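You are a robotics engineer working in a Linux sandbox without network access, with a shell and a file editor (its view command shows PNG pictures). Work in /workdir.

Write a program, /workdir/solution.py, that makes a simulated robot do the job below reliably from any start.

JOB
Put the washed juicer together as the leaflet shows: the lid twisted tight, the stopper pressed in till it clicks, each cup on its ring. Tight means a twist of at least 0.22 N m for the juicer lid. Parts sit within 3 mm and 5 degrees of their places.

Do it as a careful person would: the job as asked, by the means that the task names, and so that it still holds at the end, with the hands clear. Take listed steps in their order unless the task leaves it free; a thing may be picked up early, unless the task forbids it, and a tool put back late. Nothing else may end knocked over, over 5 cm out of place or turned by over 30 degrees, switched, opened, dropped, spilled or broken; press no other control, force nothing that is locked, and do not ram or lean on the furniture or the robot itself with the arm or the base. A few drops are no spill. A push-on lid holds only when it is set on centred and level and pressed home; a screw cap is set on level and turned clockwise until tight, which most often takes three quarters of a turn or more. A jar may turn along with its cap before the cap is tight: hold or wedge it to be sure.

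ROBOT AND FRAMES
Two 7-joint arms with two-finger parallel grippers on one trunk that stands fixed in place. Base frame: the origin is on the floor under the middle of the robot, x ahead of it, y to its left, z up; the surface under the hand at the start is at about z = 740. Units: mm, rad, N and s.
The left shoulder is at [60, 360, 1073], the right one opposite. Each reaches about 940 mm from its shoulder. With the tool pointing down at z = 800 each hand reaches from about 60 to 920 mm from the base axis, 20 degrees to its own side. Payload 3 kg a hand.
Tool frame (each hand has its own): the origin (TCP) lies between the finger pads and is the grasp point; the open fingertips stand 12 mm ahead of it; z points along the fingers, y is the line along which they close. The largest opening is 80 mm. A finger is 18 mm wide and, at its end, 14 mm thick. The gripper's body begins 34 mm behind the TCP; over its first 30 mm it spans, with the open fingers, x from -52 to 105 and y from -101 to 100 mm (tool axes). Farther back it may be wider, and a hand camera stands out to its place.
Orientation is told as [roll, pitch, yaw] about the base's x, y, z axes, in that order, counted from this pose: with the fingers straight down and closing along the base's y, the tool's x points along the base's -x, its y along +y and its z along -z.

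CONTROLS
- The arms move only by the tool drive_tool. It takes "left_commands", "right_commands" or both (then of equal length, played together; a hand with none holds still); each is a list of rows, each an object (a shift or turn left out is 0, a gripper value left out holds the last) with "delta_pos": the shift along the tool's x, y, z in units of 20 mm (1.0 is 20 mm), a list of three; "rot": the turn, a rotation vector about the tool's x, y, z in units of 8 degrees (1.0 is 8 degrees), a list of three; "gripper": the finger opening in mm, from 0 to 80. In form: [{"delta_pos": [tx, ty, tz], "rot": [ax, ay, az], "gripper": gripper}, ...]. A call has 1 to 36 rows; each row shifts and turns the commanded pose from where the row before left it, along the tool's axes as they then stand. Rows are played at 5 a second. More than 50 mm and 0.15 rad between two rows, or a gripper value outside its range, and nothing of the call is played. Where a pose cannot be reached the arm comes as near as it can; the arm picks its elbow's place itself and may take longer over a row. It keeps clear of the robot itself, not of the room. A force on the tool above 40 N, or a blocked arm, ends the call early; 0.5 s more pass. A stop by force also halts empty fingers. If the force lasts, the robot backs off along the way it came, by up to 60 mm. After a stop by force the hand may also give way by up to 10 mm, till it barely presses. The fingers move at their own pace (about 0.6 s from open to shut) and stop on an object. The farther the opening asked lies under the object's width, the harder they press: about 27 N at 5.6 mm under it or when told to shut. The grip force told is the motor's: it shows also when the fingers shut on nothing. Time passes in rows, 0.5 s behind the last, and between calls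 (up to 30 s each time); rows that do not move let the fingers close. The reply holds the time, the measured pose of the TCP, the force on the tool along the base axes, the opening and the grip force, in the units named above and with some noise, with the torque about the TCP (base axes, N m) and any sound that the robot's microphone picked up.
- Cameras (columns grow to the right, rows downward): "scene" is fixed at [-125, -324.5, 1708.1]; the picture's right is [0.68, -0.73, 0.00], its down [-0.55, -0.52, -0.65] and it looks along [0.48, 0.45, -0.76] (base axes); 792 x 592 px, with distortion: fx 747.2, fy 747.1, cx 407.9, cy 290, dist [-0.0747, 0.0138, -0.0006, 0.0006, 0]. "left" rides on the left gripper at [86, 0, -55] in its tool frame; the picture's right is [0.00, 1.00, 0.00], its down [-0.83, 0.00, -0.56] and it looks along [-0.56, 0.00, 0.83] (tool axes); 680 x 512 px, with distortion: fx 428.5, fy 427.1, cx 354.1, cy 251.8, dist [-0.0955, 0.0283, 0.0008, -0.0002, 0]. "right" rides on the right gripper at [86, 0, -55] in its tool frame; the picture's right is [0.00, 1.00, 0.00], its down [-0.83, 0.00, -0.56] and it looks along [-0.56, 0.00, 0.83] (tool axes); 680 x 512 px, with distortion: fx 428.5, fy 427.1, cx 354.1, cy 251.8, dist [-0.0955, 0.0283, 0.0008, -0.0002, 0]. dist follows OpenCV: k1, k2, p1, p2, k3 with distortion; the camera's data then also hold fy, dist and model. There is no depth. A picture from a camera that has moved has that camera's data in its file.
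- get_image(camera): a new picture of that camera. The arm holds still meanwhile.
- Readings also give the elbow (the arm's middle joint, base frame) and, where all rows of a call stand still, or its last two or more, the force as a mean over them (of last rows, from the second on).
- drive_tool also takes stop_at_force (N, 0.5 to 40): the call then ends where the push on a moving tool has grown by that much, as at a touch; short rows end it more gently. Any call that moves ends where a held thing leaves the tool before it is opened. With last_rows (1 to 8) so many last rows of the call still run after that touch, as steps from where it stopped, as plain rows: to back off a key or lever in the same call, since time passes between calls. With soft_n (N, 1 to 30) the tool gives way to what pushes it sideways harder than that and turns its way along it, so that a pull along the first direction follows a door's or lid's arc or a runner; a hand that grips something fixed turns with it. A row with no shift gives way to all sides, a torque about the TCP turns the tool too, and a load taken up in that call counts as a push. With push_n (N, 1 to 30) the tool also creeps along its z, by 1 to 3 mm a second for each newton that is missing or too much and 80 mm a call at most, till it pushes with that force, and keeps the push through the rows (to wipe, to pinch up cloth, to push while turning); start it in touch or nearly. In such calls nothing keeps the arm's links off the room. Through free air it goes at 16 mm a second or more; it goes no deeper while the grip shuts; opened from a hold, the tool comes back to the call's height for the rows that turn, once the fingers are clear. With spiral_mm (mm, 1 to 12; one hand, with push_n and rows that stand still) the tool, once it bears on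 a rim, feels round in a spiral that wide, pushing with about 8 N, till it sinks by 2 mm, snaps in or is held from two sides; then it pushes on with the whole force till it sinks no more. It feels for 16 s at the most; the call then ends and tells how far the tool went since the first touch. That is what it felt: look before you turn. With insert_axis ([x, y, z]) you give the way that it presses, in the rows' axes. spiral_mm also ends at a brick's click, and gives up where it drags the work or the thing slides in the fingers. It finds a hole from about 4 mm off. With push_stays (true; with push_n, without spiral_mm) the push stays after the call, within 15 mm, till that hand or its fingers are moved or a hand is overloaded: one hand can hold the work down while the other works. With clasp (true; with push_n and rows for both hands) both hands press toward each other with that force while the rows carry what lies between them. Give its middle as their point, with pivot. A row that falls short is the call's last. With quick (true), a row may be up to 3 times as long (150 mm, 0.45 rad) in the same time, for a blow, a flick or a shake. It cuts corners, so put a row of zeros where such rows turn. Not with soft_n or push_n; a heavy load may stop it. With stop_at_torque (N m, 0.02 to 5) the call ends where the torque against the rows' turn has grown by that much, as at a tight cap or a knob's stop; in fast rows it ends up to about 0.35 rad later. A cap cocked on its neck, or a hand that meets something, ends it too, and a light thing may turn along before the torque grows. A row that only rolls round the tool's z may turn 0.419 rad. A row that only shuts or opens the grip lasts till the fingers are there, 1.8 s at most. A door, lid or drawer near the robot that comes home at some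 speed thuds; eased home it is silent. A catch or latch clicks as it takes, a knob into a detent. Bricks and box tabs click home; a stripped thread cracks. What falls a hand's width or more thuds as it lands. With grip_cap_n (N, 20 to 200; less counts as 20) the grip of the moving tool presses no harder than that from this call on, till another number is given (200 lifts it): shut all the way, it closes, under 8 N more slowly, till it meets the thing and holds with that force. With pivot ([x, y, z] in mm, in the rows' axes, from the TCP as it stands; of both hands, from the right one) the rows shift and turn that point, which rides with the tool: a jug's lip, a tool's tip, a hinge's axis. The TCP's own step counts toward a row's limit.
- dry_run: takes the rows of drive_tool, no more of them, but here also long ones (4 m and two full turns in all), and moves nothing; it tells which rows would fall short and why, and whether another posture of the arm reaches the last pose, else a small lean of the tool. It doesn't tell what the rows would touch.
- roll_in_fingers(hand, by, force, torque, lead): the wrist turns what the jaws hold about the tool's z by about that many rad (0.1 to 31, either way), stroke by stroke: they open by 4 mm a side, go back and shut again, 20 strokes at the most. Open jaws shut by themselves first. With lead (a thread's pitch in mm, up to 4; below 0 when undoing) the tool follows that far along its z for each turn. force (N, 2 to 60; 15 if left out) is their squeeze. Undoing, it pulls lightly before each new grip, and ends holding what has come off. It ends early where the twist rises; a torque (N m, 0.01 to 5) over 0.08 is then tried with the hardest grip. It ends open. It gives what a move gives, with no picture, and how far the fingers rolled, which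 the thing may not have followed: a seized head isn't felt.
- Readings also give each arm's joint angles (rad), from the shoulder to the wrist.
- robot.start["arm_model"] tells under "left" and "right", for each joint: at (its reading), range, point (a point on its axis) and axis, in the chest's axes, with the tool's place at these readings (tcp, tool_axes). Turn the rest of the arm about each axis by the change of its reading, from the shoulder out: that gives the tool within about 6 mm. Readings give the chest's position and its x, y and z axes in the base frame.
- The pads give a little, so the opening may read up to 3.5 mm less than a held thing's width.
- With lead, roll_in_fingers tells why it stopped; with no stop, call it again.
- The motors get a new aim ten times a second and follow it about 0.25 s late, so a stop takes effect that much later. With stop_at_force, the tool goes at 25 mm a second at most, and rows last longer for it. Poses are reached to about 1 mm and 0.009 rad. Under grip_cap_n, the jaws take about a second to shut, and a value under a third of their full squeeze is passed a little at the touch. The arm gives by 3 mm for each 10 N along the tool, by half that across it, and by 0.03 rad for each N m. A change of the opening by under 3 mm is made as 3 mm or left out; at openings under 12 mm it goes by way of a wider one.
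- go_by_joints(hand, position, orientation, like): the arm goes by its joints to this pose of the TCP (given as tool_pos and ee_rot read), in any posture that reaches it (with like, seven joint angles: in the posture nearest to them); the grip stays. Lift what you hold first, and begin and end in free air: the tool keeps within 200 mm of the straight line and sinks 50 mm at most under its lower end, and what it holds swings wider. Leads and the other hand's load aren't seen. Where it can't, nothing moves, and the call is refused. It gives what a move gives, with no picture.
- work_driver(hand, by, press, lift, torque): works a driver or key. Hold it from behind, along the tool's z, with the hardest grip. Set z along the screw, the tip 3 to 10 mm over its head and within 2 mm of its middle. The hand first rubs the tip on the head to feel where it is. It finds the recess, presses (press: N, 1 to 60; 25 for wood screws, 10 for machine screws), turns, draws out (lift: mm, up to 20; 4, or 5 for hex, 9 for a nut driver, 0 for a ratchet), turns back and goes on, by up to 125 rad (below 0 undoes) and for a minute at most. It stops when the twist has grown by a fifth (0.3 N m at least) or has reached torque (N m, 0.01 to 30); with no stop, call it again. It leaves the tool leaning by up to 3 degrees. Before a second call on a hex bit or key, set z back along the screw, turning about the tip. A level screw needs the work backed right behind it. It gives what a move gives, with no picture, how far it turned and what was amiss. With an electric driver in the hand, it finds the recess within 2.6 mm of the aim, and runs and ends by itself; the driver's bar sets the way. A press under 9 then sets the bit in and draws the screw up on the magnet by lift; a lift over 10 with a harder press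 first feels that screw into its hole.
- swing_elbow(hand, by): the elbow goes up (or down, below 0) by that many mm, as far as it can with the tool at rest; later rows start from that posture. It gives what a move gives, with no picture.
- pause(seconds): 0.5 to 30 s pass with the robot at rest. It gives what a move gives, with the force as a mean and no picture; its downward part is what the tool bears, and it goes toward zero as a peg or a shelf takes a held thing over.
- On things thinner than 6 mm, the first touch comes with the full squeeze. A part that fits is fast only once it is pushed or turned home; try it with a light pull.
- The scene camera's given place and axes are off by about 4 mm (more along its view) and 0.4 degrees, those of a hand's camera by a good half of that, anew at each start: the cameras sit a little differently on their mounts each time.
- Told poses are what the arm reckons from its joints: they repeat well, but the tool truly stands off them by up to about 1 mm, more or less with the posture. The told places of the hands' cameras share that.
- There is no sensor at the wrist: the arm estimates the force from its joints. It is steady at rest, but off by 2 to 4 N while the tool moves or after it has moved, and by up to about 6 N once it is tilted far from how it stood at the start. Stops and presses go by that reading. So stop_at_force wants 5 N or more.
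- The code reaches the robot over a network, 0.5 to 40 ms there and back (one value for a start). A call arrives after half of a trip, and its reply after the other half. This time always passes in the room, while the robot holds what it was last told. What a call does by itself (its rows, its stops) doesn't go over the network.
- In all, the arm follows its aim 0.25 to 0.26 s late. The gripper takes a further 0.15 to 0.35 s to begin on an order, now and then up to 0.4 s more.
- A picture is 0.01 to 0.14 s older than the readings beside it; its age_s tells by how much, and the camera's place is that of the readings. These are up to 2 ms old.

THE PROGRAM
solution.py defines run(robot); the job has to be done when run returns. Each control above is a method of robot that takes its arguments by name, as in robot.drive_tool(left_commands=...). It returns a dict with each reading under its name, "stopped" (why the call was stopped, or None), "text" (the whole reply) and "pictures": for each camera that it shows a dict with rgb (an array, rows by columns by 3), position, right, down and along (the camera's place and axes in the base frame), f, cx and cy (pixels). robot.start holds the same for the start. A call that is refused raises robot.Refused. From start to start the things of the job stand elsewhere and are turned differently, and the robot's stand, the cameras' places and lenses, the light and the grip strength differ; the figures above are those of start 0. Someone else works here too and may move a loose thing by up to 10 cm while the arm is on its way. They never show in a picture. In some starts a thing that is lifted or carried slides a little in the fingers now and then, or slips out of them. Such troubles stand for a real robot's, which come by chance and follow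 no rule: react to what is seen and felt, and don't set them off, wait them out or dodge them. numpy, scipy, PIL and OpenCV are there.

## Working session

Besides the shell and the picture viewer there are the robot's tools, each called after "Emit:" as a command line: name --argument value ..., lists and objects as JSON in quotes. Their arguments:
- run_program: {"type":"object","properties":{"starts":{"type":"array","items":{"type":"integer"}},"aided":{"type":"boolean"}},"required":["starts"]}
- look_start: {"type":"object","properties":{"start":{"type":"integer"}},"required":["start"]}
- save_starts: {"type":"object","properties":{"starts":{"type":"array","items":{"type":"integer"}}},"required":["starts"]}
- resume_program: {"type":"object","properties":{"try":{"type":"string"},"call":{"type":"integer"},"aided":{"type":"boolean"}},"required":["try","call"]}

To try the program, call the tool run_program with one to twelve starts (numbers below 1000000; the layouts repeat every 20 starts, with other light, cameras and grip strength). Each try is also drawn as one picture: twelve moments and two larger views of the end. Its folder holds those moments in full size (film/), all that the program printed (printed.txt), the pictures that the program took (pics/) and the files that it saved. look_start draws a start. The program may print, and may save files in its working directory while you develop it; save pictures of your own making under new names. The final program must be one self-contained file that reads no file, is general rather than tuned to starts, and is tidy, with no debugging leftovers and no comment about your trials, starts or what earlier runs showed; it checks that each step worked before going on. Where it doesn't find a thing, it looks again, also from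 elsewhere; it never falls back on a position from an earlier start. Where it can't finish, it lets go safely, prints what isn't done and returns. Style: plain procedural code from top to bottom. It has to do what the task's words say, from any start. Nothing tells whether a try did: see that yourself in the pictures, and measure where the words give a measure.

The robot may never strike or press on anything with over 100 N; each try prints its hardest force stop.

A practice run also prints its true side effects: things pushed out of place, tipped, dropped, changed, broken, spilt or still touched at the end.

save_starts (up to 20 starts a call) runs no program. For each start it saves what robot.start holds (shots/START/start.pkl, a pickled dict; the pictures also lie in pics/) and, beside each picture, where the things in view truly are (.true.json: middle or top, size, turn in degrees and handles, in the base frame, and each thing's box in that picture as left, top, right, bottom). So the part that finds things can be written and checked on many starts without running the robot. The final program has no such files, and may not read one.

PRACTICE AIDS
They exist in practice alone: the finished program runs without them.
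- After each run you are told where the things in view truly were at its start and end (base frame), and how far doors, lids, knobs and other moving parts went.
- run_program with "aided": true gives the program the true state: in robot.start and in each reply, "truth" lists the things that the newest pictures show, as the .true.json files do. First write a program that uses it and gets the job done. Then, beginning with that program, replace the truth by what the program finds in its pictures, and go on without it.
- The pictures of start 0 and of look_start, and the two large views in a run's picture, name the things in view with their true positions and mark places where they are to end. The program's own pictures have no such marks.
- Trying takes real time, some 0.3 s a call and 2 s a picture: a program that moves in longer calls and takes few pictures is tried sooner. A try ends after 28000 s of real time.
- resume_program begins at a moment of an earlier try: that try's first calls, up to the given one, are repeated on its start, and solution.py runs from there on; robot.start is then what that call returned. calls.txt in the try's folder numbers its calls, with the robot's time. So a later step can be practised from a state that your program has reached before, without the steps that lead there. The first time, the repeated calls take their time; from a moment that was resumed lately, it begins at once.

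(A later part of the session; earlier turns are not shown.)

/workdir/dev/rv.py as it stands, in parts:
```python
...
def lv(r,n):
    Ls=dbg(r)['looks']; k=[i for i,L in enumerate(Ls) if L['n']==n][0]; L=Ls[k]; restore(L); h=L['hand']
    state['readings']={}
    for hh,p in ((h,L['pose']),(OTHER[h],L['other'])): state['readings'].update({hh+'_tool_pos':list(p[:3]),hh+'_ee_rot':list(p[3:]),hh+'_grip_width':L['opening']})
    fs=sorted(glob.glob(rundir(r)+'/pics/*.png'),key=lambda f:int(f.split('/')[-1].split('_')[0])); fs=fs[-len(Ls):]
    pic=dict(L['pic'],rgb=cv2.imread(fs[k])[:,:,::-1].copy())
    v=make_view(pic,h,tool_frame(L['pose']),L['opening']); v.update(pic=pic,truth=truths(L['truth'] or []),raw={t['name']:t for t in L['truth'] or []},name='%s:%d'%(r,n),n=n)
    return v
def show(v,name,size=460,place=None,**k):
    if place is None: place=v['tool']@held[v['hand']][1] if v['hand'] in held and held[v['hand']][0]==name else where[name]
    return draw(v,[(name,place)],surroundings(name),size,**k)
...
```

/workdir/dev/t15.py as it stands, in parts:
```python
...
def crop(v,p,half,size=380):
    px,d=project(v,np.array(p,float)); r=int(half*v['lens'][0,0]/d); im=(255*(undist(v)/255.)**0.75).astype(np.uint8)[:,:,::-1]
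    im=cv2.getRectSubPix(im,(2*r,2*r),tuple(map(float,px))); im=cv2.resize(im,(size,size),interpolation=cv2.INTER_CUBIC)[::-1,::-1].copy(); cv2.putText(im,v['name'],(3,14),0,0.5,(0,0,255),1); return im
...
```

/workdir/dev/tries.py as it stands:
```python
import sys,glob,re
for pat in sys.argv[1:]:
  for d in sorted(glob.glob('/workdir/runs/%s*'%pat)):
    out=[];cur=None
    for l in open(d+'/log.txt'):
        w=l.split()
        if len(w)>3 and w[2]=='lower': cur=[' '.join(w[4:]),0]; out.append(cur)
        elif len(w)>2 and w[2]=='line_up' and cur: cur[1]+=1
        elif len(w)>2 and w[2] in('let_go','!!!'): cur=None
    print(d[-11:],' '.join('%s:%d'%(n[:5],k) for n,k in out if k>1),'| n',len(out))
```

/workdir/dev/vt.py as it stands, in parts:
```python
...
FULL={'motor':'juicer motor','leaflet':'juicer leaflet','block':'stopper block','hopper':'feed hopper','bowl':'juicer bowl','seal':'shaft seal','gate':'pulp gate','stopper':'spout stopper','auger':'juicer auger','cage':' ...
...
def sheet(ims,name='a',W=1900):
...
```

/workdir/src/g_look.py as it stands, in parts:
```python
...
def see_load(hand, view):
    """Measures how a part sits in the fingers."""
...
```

```bash
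cd /workdir && r=runs/033_start110; awk '$1>=385 && $1<=500' $r/log.txt | cut -c1-190
```

```text
 385  487.6      . r 4 [480.4, -360.9, 1016.9] [0.1, 0.0, -0.2] F [-0.2, -1.5, -1.3] Tz -0.06 w 48.4 0.1 el 22 ey -338 q13 [-0.22, 0.22]  
 386  489.6      . r 7 [476.8, -166.3, 1017.3] [0.1, -5.1, 49.9] F [-0.6, -2.2, 0.0] Tz -0.07 w 48.4 0.1 el 25 ey -334 q13 [0.1, 0.32]  
 387  491.5      . r 7 [473.9, 27.5, 1016.6] [0.1, -9.7, 100.1] F [-0.7, -1.9, -2.3] Tz 0.02 w 48.4 0.0 el 11 ey -298 q13 [0.29, 0.44]  
 388  493.6      . r 7 [471.2, 221.2, 1018.5] [-0.1, -15.2, 150.0] F [-0.1, -2.1, -1.2] Tz -0.07 w 48.4 0.0 el 62 ey -207 q13 [0.46, 0.59]  
 389  495.2      . r 5 [470.0, 222.1, 847.0] [-0.1, -14.9, 150.1] F [-0.1, -2.6, -0.4] Tz -0.1 w 48.4 0.0 el 77 ey -185 q13 [0.5, 0.52]  
 390  495.2    fit gate q 0.86 moved [-0.2, -0.1, 0.1] yaw -0.1 tilt 0.0 ERR [0.5, -0.3, 0.1] yaw 0.1 truetilt 0 age 0
 391  497.1      . r 2 [464.1, 225.9, 818.7] [-0.1, -14.8, 150.0] F [-0.3, -1.6, -0.1] Tz -0.13 w 48.4 0.0 el 79 ey -178 q13 [0.52, 0.51]  
 392  499.6      . r 10 [453.9, 231.8, 775.2] [0.1, -15.2, 150.4] F [1.6, -2.9, 0.7] Tz -0.07 w 48.4 0.0 el 81 ey -167 q13 [0.55, 0.49]  
 393  499.6    fit gate q 0.82 moved [0.2, 0.2, 0.4] yaw 0.6 tilt 0.0 ERR [0.7, -0.1, 0.4] yaw 0.6 truetilt 0 age 0
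 394  501.5      . r 3 [453.9, 231.9, 775.3] [0.1, -15.2, 150.4] F [1.5, -2.8, 0.7] Tz -0.06 w 24.6 33.0 el 81 ey -167 q13 [0.55, 0.49]  
 395  502.7      . r 3 [454.0, 230.8, 804.6] [0.1, -15.2, 150.4] F [0.3, -3.0, -0.6] Tz -0.14 w 24.6 33.6 el 80 ey -173 q13 [0.53, 0.51]  
 395  502.7 travel right
 397  504.9      . r 6 [453.0, 230.4, 1035.8] [0.1, -15.2, 150.4] F [-0.9, -1.1, -2.2] Tz -0.19 w 24.6 33.0 el 64 ey -207 q13 [0.47, 0.62]  
 398  506.4      . r 5 [492.8, 76.0, 1034.2] [-0.1, -15.2, 120.5] F [0.0, -0.6, -1.5] Tz -0.06 w 24.6 32.9 el 35 ey -290 q13 [0.18, 0.58]  
 399  507.9      . r 5 [530.8, -78.2, 1035.5] [-0.1, -14.8, 90.7] F [-1.8, -0.7, -0.9] Tz -0.09 w 24.6 33.4 el 2 ey -322 q13 [0.03, 0.46]  
 400  509.1      . r 3 [530.2, -78.2, 933.2] [0.0, -15.2, 90.3] F [-0.2, -1.9, -1.0] Tz -0.1 w 24.6 33.6 el 24 ey -318 q13 [0.05, 0.46]  
 400  509.1 line_up right gate
 401  509.1    fit gate q 0.73 moved [-0.0, -0.6, 0.7] yaw 0.3 tilt 0.4 ERR [-0.1, -1.4, 0.6] yaw 0.8 truetilt 1 age 0
 401  509.1    fit bowl q 0.60 moved [-0.7, 0.0, 0.3] yaw 0.6 tilt 0.0 ERR [0.0, -0.4, 0.3] yaw 0.1 truetilt 0 age 0
 401  509.1 lower right gate
 402  510.1      . r 1 [531.8, -77.8, 932.6] [0.5, -15.2, 90.7] F [0.6, -1.4, -0.8] Tz -0.13 w 24.6 33.0 el 25 ey -318 q13 [0.04, 0.46]  
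 403  510.9      . r 1 [531.9, -77.8, 932.4] [0.5, -15.2, 90.7] F [0.6, -1.4, -0.8] Tz -0.13 w 24.6 33.1 el 25 ey -318 q13 [0.04, 0.46]  
 404  512.6      . r 6 [531.7, -78.8, 904.5] [0.0, -15.6, 90.8] F [-0.4, -1.2, 0.2] Tz -0.08 w 24.6 32.4 el 33 ey -316 q13 [0.05, 0.45]  
 404  512.6 line_up right gate
 405  512.6    fit gate q 0.63 moved [-0.3, -2.2, 0.7] yaw -0.2 tilt 0.7 ERR [-0.9, -2.9, 1.6] yaw 1.1 truetilt 1 age 0
 405  512.6    fit bowl q 0.69 moved [0.1, -0.3, 0.5] yaw -0.1 tilt 0.0 ERR [0.1, -0.7, 0.5] yaw 0.0 truetilt 0 age 0
 406  513.6      . r 1 [530.9, -76.4, 903.5] [0.4, -16.2, 90.2] F [-0.1, -2.1, -0.4] Tz -0.09 w 24.6 32.1 el 33 ey -316 q13 [0.05, 0.46]  
 407  514.4      . r 1 [532.2, -76.7, 903.6] [0.4, -16.2, 90.7] F [-0.5, -1.6, -0.9] Tz -0.07 w 24.6 33.0 el 34 ey -317 q13 [0.04, 0.46]  
 408  515.6      . r 4 [532.5, -76.0, 900.1] [0.4, -16.2, 90.7] F [-0.6, -1.6, 0.2] Tz -0.14 w 24.6 33.1 el 35 ey -316 q13 [0.05, 0.46]  stopped in row 4 (right hand): the force on the tool 
 409  516.4      . r 1 [532.1, -75.8, 904.2] [0.4, -16.2, 90.7] F [-0.9, -1.3, -0.8] Tz -0.1 w 24.6 33.2 el 34 ey -316 q13 [0.05, 0.46]  
 409  516.4 line_up right gate
 410  516.4    fit gate q 0.63 moved [-0.1, -0.3, 0.1] yaw -0.1 tilt 0.2 ERR [-0.8, -3.0, 1.4] yaw 1.0 truetilt 1 age 0
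 410  516.4    fit bowl q 0.69 moved [0.2, -0.0, 0.7] yaw -0.1 tilt 0.0 ERR [0.3, -0.7, 0.7] yaw -0.1 truetilt 0 age 0
 411  517.6      . r 1 [532.1, -77.1, 903.9] [0.4, -16.2, 90.7] F [-0.7, -1.1, -0.7] Tz -0.1 w 24.6 32.5 el 35 ey -317 q13 [0.04, 0.46]  
 412  518.3      . r 1 [531.4, -76.5, 903.5] [0.3, -16.7, 90.8] F [-0.1, -1.4, -1.1] Tz -0.06 w 24.6 33.0 el 35 ey -317 q13 [0.04, 0.47]  
 413  519.7      . r 4 [531.2, -76.1, 900.1] [0.6, -16.5, 90.5] F [-0.1, -2.8, -1.2] Tz -0.04 w 24.6 32.7 el 36 ey -317 q13 [0.04, 0.46]  stopped in row 4 (right hand): the force on the tool
 414  520.4      . r 1 [531.4, -76.1, 903.3] [0.6, -16.5, 90.5] F [-0.2, -2.6, -2.7] Tz -0.11 w 24.6 33.1 el 35 ey -317 q13 [0.04, 0.46]  
 414  520.4 line_up right gate
 415  520.4    fit gate q 0.61 moved [0.1, 0.1, -0.0] yaw -0.0 tilt 0.2 ERR [-0.5, -3.1, 1.5] yaw 0.8 truetilt 1 age 0
 415  520.4    fit bowl q 0.67 moved [-0.3, 0.4, 0.8] yaw 0.2 tilt 0.0 ERR [-0.0, -0.3, 0.8] yaw 0.1 truetilt 0 age 0
 416  521.4      . r 1 [531.4, -77.4, 904.4] [0.6, -16.5, 90.5] F [-0.6, -2.3, -2.7] Tz -0.02 w 24.6 33.6 el 34 ey -317 q13 [0.04, 0.47]  
 417  522.1      . r 1 [532.3, -77.3, 903.4] [0.7, -16.0, 91.0] F [-1.0, -1.6, -1.7] Tz -0.06 w 24.6 32.8 el 34 ey -317 q13 [0.04, 0.46]  
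 418  523.5      . r 4 [531.6, -76.7, 899.8] [0.7, -16.0, 91.0] F [-0.2, -1.2, -1.1] Tz 0.0 w 24.6 32.9 el 36 ey -317 q13 [0.04, 0.46]  stopped in row 4 (right hand): the force on the tool c
 419  524.2      . r 1 [531.7, -76.7, 904.4] [0.6, -16.0, 91.0] F [-0.6, -1.0, -2.1] Tz 0.0 w 24.6 33.4 el 35 ey -317 q13 [0.04, 0.46]  
 419  524.2 line_up right gate
 420  524.2    fit gate q 0.61 moved [0.1, 0.1, -0.0] yaw -0.4 tilt 0.4 ERR [-0.1, -2.8, 1.6] yaw -0.1 truetilt 1 age 0
 420  524.2    fit bowl q 0.67 moved [0.3, 0.1, 0.8] yaw 0.2 tilt 0.0 ERR [0.2, -0.2, 0.8] yaw 0.3 truetilt 0 age 0
 421  525.2      . r 1 [531.9, -75.3, 903.6] [0.6, -16.5, 91.0] F [-0.9, -1.8, -2.6] Tz -0.03 w 24.6 33.2 el 35 ey -317 q13 [0.04, 0.47]  
 422  525.9      . r 1 [533.0, -75.0, 903.6] [0.6, -16.5, 91.5] F [-0.4, -2.0, -2.7] Tz -0.11 w 24.6 32.9 el 35 ey -317 q13 [0.04, 0.47]  
 423  527.4      . r 4 [532.0, -74.5, 900.0] [0.6, -16.5, 91.5] F [0.1, -2.0, -0.8] Tz -0.05 w 24.6 33.2 el 37 ey -317 q13 [0.04, 0.47]  stopped in row 4 (right hand): the force on the tool 
 424  528.1      . r 1 [531.9, -74.5, 903.4] [0.6, -16.5, 91.5] F [0.5, -2.2, -2.2] Tz -0.13 w 24.6 32.9 el 35 ey -317 q13 [0.04, 0.47]  
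 424  528.1 line_up right gate
 425  528.1    fit gate q 0.61 moved [-0.0, -0.0, 0.0] yaw -0.1 tilt 0.2 ERR [0.1, -3.5, 1.6] yaw 0.3 truetilt 1 age 0
 425  528.1    fit bowl q 0.69 moved [0.0, -0.1, 0.6] yaw 0.0 tilt 0.0 ERR [0.2, -0.3, 0.6] yaw 0.3 truetilt 0 age 0
 426  529.1      . r 1 [531.6, -76.4, 904.6] [0.6, -16.5, 91.5] F [0.4, -0.8, -2.3] Tz -0.08 w 24.6 32.9 el 34 ey -317 q13 [0.04, 0.47]  
 427  529.9      . r 1 [531.5, -76.5, 903.3] [0.6, -16.5, 91.5] F [0.7, -0.7, -1.6] Tz -0.05 w 24.6 33.4 el 35 ey -317 q13 [0.04, 0.47]  
 428  531.0      . r 3 [530.5, -76.5, 900.1] [1.0, -16.3, 91.4] F [1.4, -0.9, -1.4] Tz 0.06 w 24.6 33.2 el 36 ey -317 q13 [0.04, 0.46]  stopped in row 3 (right hand): the force on the tool c
 429  531.8      . r 1 [530.7, -76.1, 903.0] [0.9, -16.3, 91.4] F [1.1, -1.1, -2.6] Tz 0.09 w 24.6 32.9 el 35 ey -317 q13 [0.04, 0.47]  
 429  531.8 line_up right gate
 430  531.8    fit gate q 0.60 moved [-0.0, 0.0, 0.0] yaw -0.1 tilt 0.2 ERR [-0.2, -3.1, 1.2] yaw 0.2 truetilt 1 age 0
 430  531.8    fit bowl q 0.68 moved [-0.3, 0.2, 0.6] yaw 0.6 tilt 0.0 ERR [-0.1, -0.1, 0.6] yaw -0.1 truetilt 0 age 0
 431  532.9      . r 1 [533.9, -75.9, 904.2] [0.9, -16.3, 92.3] F [-0.1, -0.5, -2.3] Tz -0.07 w 24.6 33.3 el 35 ey -317 q13 [0.04, 0.46]  
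 432  533.6      . r 1 [534.0, -76.0, 904.3] [0.9, -16.3, 92.3] F [-0.1, -0.5, -2.2] Tz -0.07 w 24.6 32.8 el 35 ey -317 q13 [0.04, 0.46]  
 433  535.0      . r 4 [534.5, -75.4, 900.2] [0.5, -16.2, 92.0] F [-0.2, -0.9, -1.5] Tz -0.11 w 24.6 32.8 el 37 ey -317 q13 [0.04, 0.46]  stopped in row 4 (right hand): the force on the tool
 434  535.7      . r 1 [534.5, -75.4, 903.6] [0.5, -16.2, 92.0] F [0.0, -0.3, -2.1] Tz -0.14 w 24.6 32.6 el 36 ey -317 q13 [0.04, 0.46]  
 434  535.7 line_up right gate
 435  535.7    fit gate q 0.61 moved [0.0, 0.0, -0.0] yaw 0.2 tilt 0.3 ERR [-0.3, -3.4, 1.7] yaw -0.1 truetilt 1 age 0
 435  535.7    fit bowl q 0.67 moved [-0.0, -0.3, 0.6] yaw 0.1 tilt 0.0 ERR [-0.1, -0.4, 0.6] yaw 0.0 truetilt 0 age 0
 436  536.7      . r 1 [533.1, -78.6, 903.5] [0.5, -16.2, 92.0] F [0.9, 0.5, -1.2] Tz -0.03 w 24.6 33.3 el 35 ey -318 q13 [0.04, 0.47]  
 437  537.5      . r 1 [532.9, -78.6, 904.3] [1.1, -16.3, 92.4] F [0.5, 0.3, -1.8] Tz 0.0 w 24.6 32.8 el 35 ey -318 q13 [0.03, 0.47]  
 438  539.1      . r 4 [533.5, -78.2, 898.1] [1.0, -16.3, 91.9] F [-1.3, -0.4, -1.3] Tz -0.09 w 24.6 32.8 el 37 ey -318 q13 [0.04, 0.46]  stopped in row 4 (right hand): the force on the tool
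 439  539.9      . r 1 [533.4, -78.0, 903.6] [1.1, -16.3, 91.9] F [-0.5, -0.8, -2.4] Tz -0.08 w 24.6 33.3 el 35 ey -318 q13 [0.03, 0.47]  
 439  539.9 line_up right gate
 440  539.9    fit gate q 0.62 moved [0.0, 0.0, -0.0] yaw -0.2 tilt 0.3 ERR [-0.6, -3.0, 0.7] yaw -0.2 truetilt 1 age 0
 440  539.9    fit bowl q 0.68 moved [-0.0, 0.1, 0.7] yaw 0.1 tilt 0.0 ERR [-0.1, -1.3, 0.7] yaw 0.1 truetilt 0 age 0
 441  541.0      . r 1 [532.9, -74.1, 904.8] [0.5, -16.2, 92.5] F [-0.5, -2.1, -1.2] Tz -0.09 w 24.6 32.9 el 36 ey -317 q13 [0.04, 0.47]  
 442  541.7      . r 1 [533.1, -73.9, 903.6] [0.5, -16.2, 92.5] F [-0.6, -2.2, -1.5] Tz -0.12 w 24.6 32.8 el 36 ey -317 q13 [0.04, 0.47]  
 443  542.9      . r 4 [533.5, -72.8, 900.0] [1.0, -16.3, 92.4] F [-0.4, -1.5, -0.2] Tz -0.1 w 24.6 32.8 el 37 ey -317 q13 [0.04, 0.47]  stopped in row 4 (right hand): the force on the tool 
 444  543.7      . r 1 [533.2, -72.9, 904.0] [1.1, -16.3, 92.4] F [-0.8, -1.6, -1.8] Tz -0.16 w 24.6 33.2 el 36 ey -317 q13 [0.04, 0.47]  
 444  543.7 line_up right gate
 445  543.7    fit gate q 0.70 moved [-0.0, 0.9, -0.2] yaw 1.6 tilt 0.7 ERR [-0.8, -2.2, 0.9] yaw 1.9 truetilt 1 age 0
 445  543.7    fit bowl q 0.70 moved [0.2, -0.2, 0.6] yaw 0.0 tilt 0.0 ERR [0.1, -1.5, 0.6] yaw 0.1 truetilt 0 age 0
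 446  544.7      . r 1 [532.0, -76.3, 903.9] [0.6, -15.7, 90.6] F [-0.3, -1.0, -2.7] Tz -0.15 w 24.6 32.9 el 34 ey -316 q13 [0.05, 0.46]  
 447  545.4      . r 1 [531.8, -76.1, 903.8] [0.6, -15.7, 90.7] F [-0.4, -1.0, -2.7] Tz -0.16 w 24.6 32.8 el 34 ey -316 q13 [0.05, 0.46]  
 448  546.9      . r 4 [530.9, -76.5, 900.0] [1.0, -15.4, 90.5] F [-0.2, -1.1, -1.0] Tz -0.12 w 24.6 33.1 el 35 ey -316 q13 [0.05, 0.45]  stopped in row 4 (right hand): the force on the tool
 449  547.6      . r 1 [530.7, -76.6, 904.1] [1.0, -15.4, 90.5] F [-0.8, -1.1, -1.6] Tz -0.12 w 24.6 33.2 el 34 ey -316 q13 [0.05, 0.46]  
 449  547.6 line_up right gate
 450  547.6    fit gate q 0.59 moved [-0.1, -0.8, 0.2] yaw -1.1 tilt 0.2 ERR [-0.3, -3.9, 1.2] yaw 0.8 truetilt 0 age 0
 450  547.6    fit bowl q 0.69 moved [-0.2, 0.2, 0.6] yaw -0.0 tilt 0.0 ERR [-0.1, -1.3, 0.6] yaw 0.1 truetilt 0 age 0
 451  548.6      . r 1 [535.0, -76.5, 904.0] [1.0, -15.4, 91.9] F [-1.3, -1.3, -1.2] Tz -0.21 w 24.6 33.3 el 35 ey -317 q13 [0.05, 0.46]  
 452  549.9      . r 4 [535.5, -76.3, 900.4] [1.0, -15.4, 91.9] F [-0.2, -1.6, -1.0] Tz -0.07 w 24.6 33.0 el 36 ey -316 q13 [0.05, 0.45]  stopped in row 4 (right hand): the force on the tool
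 453  551.0      . r 2 [535.2, -76.3, 900.3] [0.9, -15.9, 92.0] F [-1.4, -0.2, 0.2] Tz -0.14 w 24.6 32.2 el 37 ey -317 q13 [0.04, 0.46]  stopped in row 2 (right hand): the force on the tool 
 454  551.7      . r 1 [535.1, -76.3, 903.0] [0.9, -15.9, 91.9] F [-1.0, -0.5, -2.1] Tz -0.19 w 24.6 33.0 el 35 ey -317 q13 [0.04, 0.46]  
 454  551.7 !!! lower the gate does not go on to its seat
 455  553.4      . r 2 [534.8, -76.2, 933.6] [0.9, -15.9, 91.9] F [-0.1, -2.1, -1.4] Tz -0.14 w 24.6 33.1 el 27 ey -319 q13 [0.03, 0.47]  
 455  553.4 recover
 456  556.3      . r 5 [534.9, -75.8, 992.7] [0.9, -15.9, 91.9] F [0.2, -0.4, -1.9] Tz -0.11 w 24.6 32.0 el 11 ey -321 q13 [0.02, 0.48]  
 456  556.3 set_aside right
 456  556.3 travel right
 458  558.0      . r 4 [491.6, -226.6, 992.8] [1.0, -15.4, 104.6] F [-0.1, -0.1, -2.2] Tz -0.05 w 24.6 33.0 el 17 ey -337 q13 [-0.1, 0.32]  
 459  559.7      . r 5 [493.5, -226.6, 819.3] [1.0, -15.5, 104.6] F [0.3, -0.9, -0.6] Tz -0.04 w 24.6 32.8 el 30 ey -345 q13 [-0.07, 0.33]  
 460  559.7    fit gate q 0.61 moved [-0.0, 0.3, -0.1] yaw -0.4 tilt 0.4 ERR [0.6, -2.9, 1.4] yaw 0.5 truetilt 0 age 0
 461  560.6      . r 1 [492.5, -226.4, 819.3] [0.5, -15.3, 105.2] F [0.9, -2.0, -0.9] Tz -0.06 w 24.6 33.1 el 30 ey -345 q13 [-0.07, 0.33]  
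 462  561.4      . r 1 [492.4, -226.2, 818.7] [0.7, -14.8, 105.2] F [0.1, -1.8, -1.0] Tz -0.11 w 24.6 33.2 el 30 ey -344 q13 [-0.06, 0.32]  
 463  563.2      . r 3 [493.0, -226.6, 784.9] [1.1, -15.6, 105.0] F [0.4, -1.7, -0.1] Tz -0.1 w 24.6 33.3 el 44 ey -348 q13 [-0.08, 0.33]  
 464  565.0      . r 8 [493.3, -226.6, 775.1] [0.6, -15.3, 105.1] F [1.4, -1.2, -0.5] Tz -0.1 w 24.6 33.0 el 48 ey -348 q13 [-0.08, 0.33]  stopped in row 6 (right hand): the force on the too
 465  566.0      . r 4 [493.1, -226.6, 775.2] [0.6, -15.3, 105.1] F [1.4, -1.1, -0.6] Tz -0.13 w 24.6 32.4 el 48 ey -348 q13 [-0.08, 0.34]  stopped in row 2 (right hand): the force on the to
 465  566.0 let_go right
 466  567.1      . r 1 [493.0, -226.5, 775.2] [0.8, -14.9, 105.1] F [1.6, -1.1, -0.8] Tz -0.09 w 37.6 0.0 el 47 ey -347 q13 [-0.06, 0.32]  
 467  569.4      . r 3 [493.0, -226.8, 819.2] [0.8, -14.9, 105.1] F [0.1, -0.6, -2.8] Tz -0.19 w 37.6 0.0 el 30 ey -345 q13 [-0.07, 0.33]  
 468  569.4    fit gate q 0.76 moved [0.2, 2.5, 0.5] yaw -0.1 tilt 0.0 ERR [0.6, -0.4, 0.5] yaw -0.2 truetilt 0 age 0
 468  569.4 take gate ('right', (26.3, 27, 9, 0), -15, 0, 0)
 468  569.4 reach_for gate right
 469  570.8      . r 1 [493.0, -226.8, 819.1] [0.8, -14.9, 105.1] F [0.1, -0.6, -2.6] Tz -0.18 w 47.7 0.0 el 30 ey -345 q13 [-0.07, 0.33]  
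 469  570.8 travel right
 471  571.8      . r 2 [493.4, -227.0, 868.8] [0.8, -14.8, 105.0] F [0.0, -2.3, -1.6] Tz -0.12 w 47.7 0.1 el 14 ey -343 q13 [-0.08, 0.33]  
 472  572.5      . r 1 [497.3, -245.8, 869.3] [0.1, -15.2, 104.8] F [1.1, -0.4, -1.2] Tz -0.11 w 47.7 0.1 el 12 ey -347 q13 [-0.11, 0.32]  
 473  573.3      . r 1 [498.7, -245.5, 847.5] [0.1, -15.1, 104.8] F [-0.6, -1.7, -1.2] Tz -0.17 w 47.7 0.0 el 20 ey -349 q13 [-0.11, 0.32]  
 474  573.3    fit gate q 0.71 moved [-0.2, -0.2, 0.2] yaw 0.5 tilt 0.0 ERR [0.3, -0.6, 0.2] yaw 0.4 truetilt 0 age 0
 475  575.2      . r 3 [496.2, -238.2, 817.8] [-0.3, -14.9, 105.4] F [0.0, -2.3, -1.0] Tz -0.18 w 47.7 0.1 el 31 ey -349 q13 [-0.1, 0.33]  
 476  577.5      . r 9 [493.1, -226.8, 775.3] [0.2, -15.1, 105.3] F [-0.3, -1.4, -1.5] Tz -0.06 w 47.7 0.0 el 48 ey -348 q13 [-0.08, 0.34]  
 477  577.5    fit gate q 0.71 moved [-0.3, 0.5, -0.0] yaw -0.0 tilt 0.0 ERR [0.0, -0.1, -0.0] yaw 0.3 truetilt 0 age 0
 478  578.4      . r 1 [493.0, -226.9, 775.4] [0.2, -15.1, 105.3] F [-0.3, -1.4, -1.6] Tz -0.06 w 47.7 0.1 el 48 ey -348 q13 [-0.08, 0.34]  
 479  579.1      . r 1 [492.2, -225.9, 775.7] [-0.3, -14.9, 105.4] F [0.6, -1.4, -1.2] Tz -0.11 w 47.7 0.0 el 49 ey -348 q13 [-0.08, 0.34]  
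 480  580.9      . r 3 [492.0, -225.9, 775.2] [-0.3, -14.9, 105.4] F [-0.1, -1.7, -1.9] Tz -0.1 w 24.6 32.8 el 49 ey -348 q13 [-0.08, 0.34]  
 481  582.0      . r 3 [493.0, -225.8, 804.5] [0.0, -15.1, 105.3] F [0.3, -1.3, -2.9] Tz -0.11 w 24.6 33.4 el 38 ey -347 q13 [-0.08, 0.35]  
 481  582.0 travel right
 483  583.4      . r 4 [492.7, -225.4, 933.2] [0.0, -15.1, 105.2] F [-0.1, -0.9, -1.3] Tz -0.09 w 24.6 33.3 el 5 ey -339 q13 [-0.1, 0.35]  
 484  584.7      . r 4 [532.2, -78.1, 932.0] [0.1, -15.0, 92.2] F [-2.0, -2.3, -1.5] Tz -0.22 w 24.6 32.8 el 24 ey -317 q13 [0.07, 0.44]  
 484  584.7 line_up right gate
 485  584.7    fit gate q 0.78 moved [-0.0, -0.3, 0.5] yaw 0.4 tilt 0.6 ERR [0.5, -0.7, 0.3] yaw 0.7 truetilt 0 age 0
 485  584.7    fit bowl q 0.60 moved [-0.4, 0.3, 0.3] yaw 0.7 tilt 0.0 ERR [0.5, -1.0, 0.3] yaw 0.8 truetilt 0 age 0
 485  584.7 lower right gate
 486  585.7      . r 1 [532.5, -77.4, 933.6] [-0.3, -14.4, 92.1] F [-0.3, -1.9, -1.8] Tz -0.14 w 24.6 33.2 el 23 ey -316 q13 [0.07, 0.43]  
 487  586.4      . r 1 [532.2, -76.7, 932.2] [-0.3, -14.4, 92.6] F [-0.4, -1.7, -1.4] Tz -0.11 w 24.6 32.8 el 24 ey -316 q13 [0.07, 0.44]  
 488  588.1      . r 6 [532.7, -76.7, 905.3] [-0.4, -14.9, 92.6] F [0.1, -0.9, 0.6] Tz -0.04 w 24.6 33.0 el 31 ey -314 q13 [0.08, 0.43]  
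 488  588.1 line_up right gate
 489  588.1    fit gate q 0.58 moved [0.2, -0.4, 0.2] yaw -0.1 tilt 0.6 ERR [1.3, -0.8, 0.8] yaw -0.2 truetilt 0 age 0
 489  588.1    fit bowl q 0.70 moved [0.6, -0.2, 0.7] yaw -0.2 tilt 0.0 ERR [1.1, -1.1, 0.7] yaw 0.5 truetilt 0 age 0
 490  589.2      . r 1 [532.7, -76.8, 903.9] [-0.3, -14.4, 92.1] F [0.6, -0.4, 0.7] Tz 0.0 w 24.6 33.0 el 32 ey -314 q13 [0.08, 0.42]  
 491  589.9      . r 1 [532.6, -77.0, 905.0] [-0.3, -14.4, 92.1] F [1.1, -0.6, -0.1] Tz 0.04 w 24.6 32.9 el 31 ey -314 q13 [0.08, 0.42]  
 492  591.2      . r 4 [532.5, -76.1, 896.6] [-0.2, -14.3, 92.6] F [0.1, -0.7, 0.4] Tz -0.09 w 24.6 32.8 el 34 ey -313 q13 [0.09, 0.42]  
 493  593.4      . r 7 [532.8, -76.8, 883.3] [-0.2, -14.4, 92.1] F [0.5, 0.0, 0.4] Tz -0.03 w 24.6 32.8 el 38 ey -312 q13 [0.09, 0.42]  stopped in row 7 (right hand): the force on the tool c
 493  593.4 let_go right
 494  594.3      . r 1 [532.8, -76.8, 883.2] [-0.2, -14.4, 92.1] F [0.4, 0.0, -0.2] Tz -0.03 w 37.6 0.0 el 38 ey -312 q13 [0.09, 0.42]  
 495  596.8      . r 4 [532.4, -76.7, 932.7] [-0.2, -14.4, 92.1] F [-0.1, 0.3, -2.3] Tz -0.21 w 37.6 0.1 el 23 ey -316 q13 [0.07, 0.44]  
 495  596.8 check_seated right gate
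 496  596.8    fit bowl q 0.56 moved [0.0, -0.0, 0.6] yaw 0.2 tilt 0.0 ERR [1.1, -1.1, 0.6] yaw -0.3 truetilt 0 age 0
 496  596.8    fit gate q 0.75 moved [-0.4, -0.2, 0.6] yaw -0.2 tilt 0.2 ERR [0.0, -1.0, 0.6] yaw 0.5 truetilt 0 age 0
 496  596.8 ===== put_on stopper cpu 125
 496  596.8 take stopper ('left', (16.8, 22, 8.5, 0), -15, 0, 0)
 496  596.8 reach_for stopper left
 496  596.8 travel right
 498  598.5      . r 3 [532.0, -77.0, 1012.7] [-0.1, -14.3, 92.1] F [-0.1, -0.9, -2.6] Tz -0.14 w 37.6 0.0 el 3 ey -320 q13 [0.06, 0.44]  
 499  600.5      . r 7 [507.0, -217.5, 1012.7] [-0.2, -7.0, 46.1] F [-1.2, 0.9, -0.8] Tz -0.08 w 37.6 0.1 el 26 ey -331 q13 [-0.07, 0.37]  
 500  602.5      . r 7 [479.6, -360.5, 1012.5] [0.1, -0.1, -0.1] F [-0.7, -0.4, -1.5] Tz -0.02 w 37.6 0.0 el 30 ey -330 q13 [-0.3, 0.29]  
```

```bash
cd /workdir && r=runs/033_start107; awk '$1>=595 && $1<=660' $r/log.txt | cut -c1-230; cd dev; python tries.py 033
```

```text
 595  734.7      . l 3 [444.3, 466.6, 828.3] [0.4, 54.9, -44.9] F [-0.4, 1.2, 0.3] Tz -0.15 w 80.1 0.0 el 24 ey 384 q13 [-0.18, 0.18]  
 596  737.0      . l 9 [418.7, 492.3, 802.7] [-0.9, 54.9, -45.5] F [1.8, 1.0, 1.1] Tz -0.02 w 80.1 0.0 el 20 ey 395 q13 [-0.22, 0.15]  
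 597  737.0    fit juice cup q 0.59 moved [-0.1, -0.2, -0.2] yaw 0.0 tilt 0.0 ERR [0.4, -0.9, -0.2] yaw 0.0 truetilt 0 age 0
 598  738.0      . l 1 [419.0, 492.1, 802.9] [-0.2, 55.3, -44.9] F [0.5, 1.3, 0.4] Tz -0.14 w 80.1 0.0 el 20 ey 394 q13 [-0.22, 0.14]  
 599  738.7      . l 1 [417.7, 492.2, 803.9] [0.4, 54.9, -44.9] F [-0.9, 0.3, 1.0] Tz -0.38 w 80.1 0.2 el 20 ey 394 q13 [-0.22, 0.14]  
 600  740.9      . l 3 [417.8, 492.3, 803.7] [0.3, 54.9, -45.0] F [-0.9, 0.0, 0.7] Tz -0.4 w 58.8 28.2 el 20 ey 394 q13 [-0.22, 0.14]  
 601  742.6      . l 3 [418.7, 491.3, 832.6] [-0.1, 54.9, -45.0] F [1.7, 0.8, 0.7] Tz -0.06 w 57.7 27.9 el 17 ey 389 q13 [-0.22, 0.16]  
 601  742.6 travel left
 603  744.2      . l 3 [417.9, 491.4, 942.6] [-0.1, 54.9, -45.0] F [1.2, 0.4, 0.4] Tz -0.09 w 57.7 28.0 el 6 ey 370 q13 [-0.21, 0.18]  
 604  746.7      . l 9 [468.1, 345.1, 942.6] [0.5, 55.1, 21.8] F [0.7, -1.0, 0.2] Tz -0.33 w 57.7 28.1 el 12 ey 388 q13 [-0.21, 0.13]  
 605  749.1      . l 9 [518.7, 199.5, 942.9] [-0.4, 55.1, 87.5] F [-0.8, -1.7, 1.1] Tz 0.04 w 58.0 27.9 el 7 ey 359 q13 [-0.13, 0.2]  
 606  750.2      . l 3 [517.6, 198.8, 839.5] [-0.6, 55.2, 87.3] F [-0.7, -1.3, 1.0] Tz 0.04 w 58.0 27.7 el 22 ey 366 q13 [-0.12, 0.2]  
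 606  750.2 line_up left juice cup
 607  750.2    fit juice cup q 0.34 moved [4.2, -7.9, -10.9] yaw 0.0 tilt 7.8 ERR [0.1, 1.3, 10.6] yaw 0.0 truetilt 5 age 0
 607  750.2    fit motor q 0.35 moved [0.4, -0.2, 0.8] yaw 0.1 tilt 0.0 ERR [0.4, -0.8, 0.8] yaw -0.1 truetilt 0 age 0
 607  750.2 lower left juice cup
 608  751.4      . l 2 [514.4, 199.4, 851.4] [6.7, 48.7, 93.2] F [-0.8, -2.1, 0.6] Tz -0.04 w 58.0 27.4 el 17 ey 357 q13 [-0.07, 0.19]  
 609  752.2      . l 1 [514.3, 198.2, 851.7] [6.8, 48.7, 93.3] F [-0.3, -2.0, -0.2] Tz -0.23 w 58.0 28.5 el 16 ey 356 q13 [-0.07, 0.19]  
 610  753.9      . l 6 [515.0, 198.1, 833.8] [6.8, 48.7, 93.2] F [-0.4, -1.5, 1.1] Tz -0.04 w 58.0 28.1 el 20 ey 357 q13 [-0.07, 0.19]  stopped in row 6 (left hand): the force on the tool changed by as much as was asked; the comma
 611  754.9      . l 2 [514.7, 198.4, 833.5] [7.2, 49.0, 93.4] F [-0.1, -1.9, -0.1] Tz -0.23 w 58.0 28.1 el 19 ey 357 q13 [-0.07, 0.19]  stopped in row 2 (left hand): the force on the tool changed by as much as was asked; the comm
 611  754.9 !!! lower something is in the way of the juice cup
 612  758.9      . l 7 [511.6, 253.3, 852.1] [7.1, 49.0, 93.4] F [-0.3, -1.2, -0.7] Tz -0.07 w 58.0 27.9 el 11 ey 373 q13 [-0.13, 0.12]  
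 612  758.9 recover
 613  761.8      . l 5 [510.9, 253.3, 912.6] [7.1, 49.0, 93.4] F [0.6, -2.3, -1.0] Tz -0.15 w 58.0 27.9 el 5 ey 368 q13 [-0.14, 0.11]  
 613  761.8 set_aside left
 613  761.8 travel left
 615  763.7      . l 1 [511.1, 252.9, 939.3] [7.2, 48.9, 93.4] F [-1.1, -1.7, -0.3] Tz -0.22 w 58.0 28.1 el 3 ey 366 q13 [-0.14, 0.11]  
 616  766.6      . l 12 [360.1, 220.7, 940.2] [6.5, 48.9, 5.1] F [-0.8, 0.0, 0.1] Tz -0.18 w 58.0 27.7 el 8 ey 333 q13 [0.04, 0.28]  
 617  767.8      . l 3 [359.3, 221.7, 860.3] [6.4, 48.9, 5.2] F [0.6, 0.5, 1.4] Tz -0.04 w 58.0 28.1 el 22 ey 330 q13 [0.05, 0.26]  
 618  767.8    fit juice cup q 0.55 moved [-0.4, 1.5, -9.1] yaw -0.0 tilt 1.6 ERR [-0.0, -0.5, 1.1] yaw 0.0 truetilt 2 age 0
 619  768.7      . l 1 [360.0, 220.9, 869.0] [5.0, 49.5, 3.7] F [1.7, -0.4, -0.9] Tz -0.21 w 58.0 27.9 el 21 ey 331 q13 [0.05, 0.26]  
 620  769.6      . l 1 [360.5, 222.5, 869.4] [4.2, 50.0, 3.0] F [0.2, -0.2, 0.2] Tz -0.31 w 58.0 28.1 el 21 ey 331 q13 [0.04, 0.26]  
 621  771.4      . l 3 [360.5, 222.4, 836.1] [4.2, 49.6, 3.0] F [0.2, 0.4, -0.3] Tz -0.06 w 58.0 28.5 el 27 ey 330 q13 [0.05, 0.26]  
 622  773.2      . l 8 [360.8, 221.4, 825.5] [4.7, 49.7, 3.8] F [0.6, -0.6, 3.1] Tz -0.11 w 58.0 28.1 el 29 ey 329 q13 [0.06, 0.25]  stopped in row 6 (left hand): the force on the tool changed by as much as was asked; the commande
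 623  774.2      . l 4 [361.0, 221.5, 825.5] [4.7, 49.7, 3.8] F [0.6, 0.0, 1.3] Tz -0.14 w 58.0 28.0 el 29 ey 329 q13 [0.06, 0.25]  stopped in row 2 (left hand): the force on the tool changed by as much as was asked; the commanded
 623  774.2 let_go left
 624  775.2      . l 1 [361.0, 221.5, 825.4] [4.7, 49.7, 3.8] F [0.6, -0.3, 0.8] Tz -0.15 w 75.0 0.1 el 29 ey 329 q13 [0.06, 0.25]  
 625  777.5      . l 3 [361.3, 221.7, 869.2] [4.7, 49.6, 3.8] F [0.6, -0.9, 0.7] Tz -0.34 w 75.0 0.0 el 21 ey 331 q13 [0.05, 0.26]  
 626  777.5    fit juice cup q 0.51 moved [0.4, -0.3, 0.4] yaw 0.0 tilt 0.0 ERR [0.5, -0.8, 0.4] yaw 0.0 truetilt 0 age 0
 626  777.5 take juice cup ('left', (63, 59, 0, 0), 55, 0, 0)
 626  777.5 reach_for juice cup left
 627  779.0      . l 1 [361.5, 221.7, 869.4] [4.7, 49.7, 3.8] F [0.5, -0.7, 0.3] Tz -0.33 w 79.8 0.1 el 21 ey 331 q13 [0.05, 0.26]  
 627  779.0 travel left
 629  780.4      . l 4 [413.5, 252.7, 868.9] [-0.5, 54.9, 29.7] F [-0.7, -1.6, 0.6] Tz -0.36 w 79.8 0.0 el 15 ey 365 q13 [-0.1, 0.16]  
 630  781.4      . l 1 [413.1, 253.6, 846.5] [0.5, 55.1, 30.5] F [-0.7, -0.4, 1.3] Tz -0.14 w 79.8 0.1 el 17 ey 366 q13 [-0.09, 0.15]  
 631  781.4    fit juice cup q 0.57 moved [-0.1, -0.0, -0.3] yaw 0.0 tilt 0.0 ERR [0.4, -0.9, -0.3] yaw 0.0 truetilt 0 age 0
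 632  783.4      . l 3 [391.7, 240.5, 828.8] [0.2, 54.7, 30.7] F [-1.0, 0.8, 1.5] Tz -0.08 w 79.8 0.2 el 20 ey 361 q13 [-0.08, 0.17]  
 633  785.7      . l 9 [360.7, 221.9, 803.8] [-0.6, 55.1, 29.5] F [-0.2, 0.1, -0.2] Tz -0.38 w 79.8 0.1 el 26 ey 355 q13 [-0.05, 0.2]  
 634  785.7    fit juice cup q 0.65 moved [0.1, 0.2, -0.3] yaw 0.0 tilt 0.0 ERR [0.5, -0.6, -0.3] yaw 0.0 truetilt 0 age 0
 635  786.7      . l 1 [360.8, 222.7, 802.8] [0.2, 55.2, 30.5] F [0.3, -0.5, -0.2] Tz -0.37 w 79.8 0.1 el 26 ey 355 q13 [-0.05, 0.19]  
 636  787.4      . l 1 [360.8, 222.8, 802.8] [0.2, 55.1, 30.5] F [0.1, -0.5, -0.2] Tz -0.37 w 79.8 0.0 el 25 ey 355 q13 [-0.05, 0.19]  
 637  789.6      . l 3 [360.9, 222.8, 802.7] [0.2, 55.1, 30.5] F [0.2, -0.6, -0.2] Tz -0.37 w 58.5 28.4 el 25 ey 355 q13 [-0.05, 0.19]  
 638  790.8      . l 3 [360.0, 222.1, 833.1] [-0.2, 54.8, 30.2] F [0.4, -1.4, -0.7] Tz -0.34 w 58.5 27.6 el 20 ey 354 q13 [-0.06, 0.2]  
 638  790.8 travel left
 640  792.6      . l 3 [359.7, 222.3, 943.2] [-0.2, 54.7, 30.2] F [0.7, -0.9, -1.3] Tz -0.3 w 58.5 27.7 el 2 ey 351 q13 [-0.07, 0.2]  
 641  794.8      . l 8 [518.1, 198.5, 942.2] [0.1, 55.0, 87.9] F [-0.9, -1.7, -0.1] Tz -0.08 w 58.5 28.0 el 5 ey 357 q13 [-0.09, 0.16]  
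 642  795.9      . l 3 [518.1, 198.1, 840.2] [-0.1, 55.1, 87.7] F [0.0, -2.5, -0.7] Tz -0.13 w 58.5 27.9 el 18 ey 362 q13 [-0.09, 0.17]  
 642  795.9 line_up left juice cup
 643  795.9    fit juice cup q 0.69 moved [0.0, 0.3, -0.4] yaw 0.0 tilt 0.4 ERR [0.3, -0.3, -0.9] yaw 0.0 truetilt 0 age 0
 643  795.9    fit motor q 0.39 moved [0.1, -0.1, 0.7] yaw 0.0 tilt 0.0 ERR [0.5, -0.8, 0.7] yaw -0.1 truetilt 0 age 0
 643  795.9 lower left juice cup
 644  797.0      . l 1 [518.3, 200.8, 838.8] [1.0, 55.5, 88.5] F [0.1, -0.8, -1.6] Tz -0.27 w 58.5 27.7 el 18 ey 364 q13 [-0.09, 0.17]  
 645  797.9      . l 1 [517.7, 198.5, 839.7] [0.1, 55.5, 88.3] F [-1.6, -1.3, -2.4] Tz -0.09 w 58.5 27.9 el 18 ey 363 q13 [-0.09, 0.17]  
 646  799.6      . l 6 [517.4, 199.8, 813.4] [0.1, 55.1, 88.3] F [-2.3, -2.8, -1.2] Tz 0.07 w 58.5 28.1 el 21 ey 364 q13 [-0.09, 0.17]  
 647  802.6      . l 12 [515.4, 144.7, 813.7] [0.1, 55.5, 87.8] F [-0.7, -2.0, -0.3] Tz -0.22 w 58.5 28.3 el 30 ey 346 q13 [-0.02, 0.23]  
 647  802.6 line_up left juice cup
 648  802.6    fit juice cup q 0.53 moved [-0.0, -0.1, 0.1] yaw 0.0 tilt 0.3 ERR [0.5, 0.1, -0.2] yaw 0.0 truetilt 0 age 0
 648  802.6    fit motor q 0.22 moved [-0.1, 0.4, 0.5] yaw 0.0 tilt 0.0 ERR [0.4, -0.4, 0.5] yaw -0.0 truetilt 0 age 0
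 649  803.7      . l 1 [516.5, 144.9, 812.3] [1.0, 55.5, 88.6] F [-0.6, -1.1, -0.2] Tz -0.1 w 58.5 27.8 el 30 ey 346 q13 [-0.02, 0.23]  
 650  804.4      . l 1 [516.1, 144.8, 813.5] [0.2, 55.0, 87.9] F [-2.1, -0.3, -2.2] Tz -0.08 w 58.5 28.0 el 29 ey 345 q13 [-0.02, 0.23]  
 651  805.6      . l 3 [516.3, 144.6, 809.8] [0.2, 55.1, 88.2] F [-0.5, -1.4, -0.2] Tz -0.24 w 58.5 28.1 el 30 ey 345 q13 [-0.02, 0.23]  stopped in row 3 (left hand): the force on the tool changed by as much as was asked; the comm
 651  805.6 let_go left
 652  806.8      . l 1 [516.3, 144.6, 809.7] [0.2, 55.2, 88.2] F [-0.3, -1.4, -0.2] Tz -0.24 w 75.6 0.0 el 30 ey 345 q13 [-0.02, 0.23]  
 653  810.8      . l 7 [517.2, 199.2, 839.8] [0.2, 55.1, 88.1] F [-0.9, -1.1, -0.4] Tz -0.1 w 75.6 0.2 el 18 ey 363 q13 [-0.09, 0.17]  
 653  810.8 check_seated left juice cup
 654  810.8    fit motor q 0.43 moved [-0.6, 0.2, 0.5] yaw -0.0 tilt 0.0 ERR [-0.1, -0.7, 0.5] yaw -0.1 truetilt 0 age 0
 654  810.8    fit juice cup q 0.82 moved [0.5, -0.0, 0.8] yaw 0.0 tilt 0.1 ERR [-0.0, 0.2, 0.1] yaw 0.0 truetilt 0 age 0
 654  810.8 ===== park left cpu 130
 654  810.8 travel left
 656  812.8      . l 5 [517.5, 198.8, 1009.2] [0.3, 55.0, 88.3] F [-2.3, -1.9, -1.4] Tz 0.06 w 75.6 0.2 el 2 ey 354 q13 [-0.1, 0.15]  
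 657  816.1      . l 14 [480.5, 359.5, 1009.7] [-0.3, -0.2, -0.1] F [0.8, -0.3, -0.4] Tz -0.18 w 75.6 0.0 el 9 ey 351 q13 [-0.09, 0.09]  
 658  817.5      . l 4 [480.2, 360.2, 1135.1] [-0.2, 0.0, 0.2] F [-0.2, -0.7, -0.7] Tz -0.16 w 75.6 0.0 el 11 ey 349 q13 [-0.09, 0.08]  
 659  818.8      . l 4 [480.5, 358.9, 1259.4] [0.3, 0.2, 0.2] F [0.6, -0.1, -0.7] Tz -0.16 w 75.6 0.0 el 11 ey 349 q13 [-0.09, 0.07]  
 659  818.8 ===== park right cpu 130
33_start103  | n 2
33_start105  | n 12
33_start106 gate:7 stopp:2 | n 12
33_start107  | n 13
33_start110 gate:10 stopp:2 | n 13
33_start112 bowl:2 gate:3 | n 12
```

```bash
cd /workdir/dev && cat t15.py; cat t35.py; grep -n "def draw" -A25 vt.py
```

```text
from rv import *
def crop(v,p,half,size=380):
    px,d=project(v,np.array(p,float)); r=int(half*v['lens'][0,0]/d); im=(255*(undist(v)/255.)**0.75).astype(np.uint8)[:,:,::-1]
    im=cv2.getRectSubPix(im,(2*r,2*r),tuple(map(float,px))); im=cv2.resize(im,(size,size),interpolation=cv2.INTER_CUBIC)[::-1,::-1].copy(); cv2.putText(im,v['name'],(3,14),0,0.5,(0,0,255),1); return im
if __name__=='__main__':
    r,name,half=sys.argv[1],sys.argv[2],float(sys.argv[3]); ims=[]
    for n in sys.argv[4:]:
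        v=lv(r,int(n)); ims.append(crop(v,v['raw'][FULL[name]]['centre'],half))
    sheet(ims,W=1560)
"""line-up errors of gate and stopper (ahead, side, z) with the logged calibration"""
from rv import *
for r in sys.argv[2:]:
  for n in sys.argv[1].split(','):
    Ls=dbg(r)['looks']; out=[]; prev=None
    for L in Ls:
        h=L['hand']
        if h not in L['held'] or L['held'][h][0]!=n or np.linalg.norm((L['pose'][:2]-L['where']['motor'][:2,3]))>130: continue
        if len(out)>2: break
        v=lv(r,L['n'])
        if prev: held[h],where['bowl']=prev
        see_load(h,v); S=see_seat(n,v); prev=held[h],where['bowl']
        T=v['raw']
        if FULL[n] not in T or 'juicer lid' not in T or 'juicer bowl' not in T: continue
        A=upright([0,0,0],L['pose'][5])[:3,:3]
        el=(carry(v['tool']@held[h][1],SHAPES[n]['height']/2*UP)-T[FULL[n]]['centre'])@A
        ts=np.array(T['juicer lid']['centre'])+{'gate':82.0,'stopper':-88.5}[n]*heading(T['juicer bowl']['yaw']*DEG); es=((S[:3,3]-ts)@A)[:2]
        out.append('load %s seat %s'%(el.round(1).tolist(),es.round(1).tolist()))
    if out: print(r,n,' | '.join(out),flush=True)
23:def draw(v,group,others=[],size=460,edges=True,gain=0.7,full=False):
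24-    m=expected(v,group,others,np.zeros(3)); im=(255*(undist(v)/255.)**gain).astype(np.uint8)[:,:,::-1]
25-    pts=m['pixels']
26-    if len(pts)==0 or full: lo=np.zeros(2,int); hi=v['size']
27-    else: lo=np.maximum(pts.min(0)-14,0).astype(int); hi=np.minimum(pts.max(0)+14,v['size']).astype(int)
28-    k=size/max(hi-lo)
29-    im=cv2.resize(im[lo[1]:hi[1],lo[0]:hi[0]],None,fx=k,fy=k,interpolation=cv2.INTER_CUBIC)
30-    if edges:
31-        for p in ((v['points']-lo+.5)*k).astype(int):
32-            if 0<=p[0]<im.shape[1] and 0<=p[1]<im.shape[0]: im[p[1],p[0]]=(255,255,0)
33-    if len(pts):
34-        ap=misses(m,np.zeros((1,6)))[1][0]/m['slack']
35-        for p,a in zip((pts-lo+.5)*k-.5,ap): cv2.circle(im,(int(p[0]*8),int(p[1]*8)),9,(0,255,0) if a<1.2 else (255,0,255),-1,cv2.LINE_AA,3)
36-    im=im[::-1,::-1].copy(); cv2.putText(im,v['name'],(3,14),0,0.5,(0,255,255),1)
37-    return im
38-def sheet(ims,name='a',W=1900):
39-    rows=[];cur=[];w=0
40-    for i in ims:
41-        if w+i.shape[1]>W and cur: rows.append(cur);cur=[];w=0
42-        cur.append(i);w+=i.shape[1]
43-    rows.append(cur)
44-    W=max(sum(i.shape[1] for i in r) for r in rows)
45-    out=np.zeros((sum(max(i.shape[0] for i in r) for r in rows),W,3),np.uint8);y=0
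46-    for r in rows:
47-        x=0
48-        for i in r: out[y:y+i.shape[0],x:x+i.shape[1]]=i;x+=i.shape[1]
```

```bash
cd /workdir/dev && cat > t36.py <<'E'
from rv import *
from t15 import crop
r=sys.argv[1]; ims=[]
for n in sys.argv[2:]:
    v=lv(r,int(n)); h=v['hand']; name='gate'
    t=v['raw'][FULL[name]]
    ims.append(crop(v,t['centre'],24,520))
    see_load(h,v)
    ims.append(show(v,name,520))
sheet(ims,W=1600)
E
export OMP_NUM_THREADS=1 OPENBLAS_NUM_THREADS=1; python t36.py 033_start110 401 405 410
```

```text
(no output)
```

View /workdir/dev/pics/a.png

```text
The path /workdir/dev/pics/a.png does not exist. Please provide a valid path.
```

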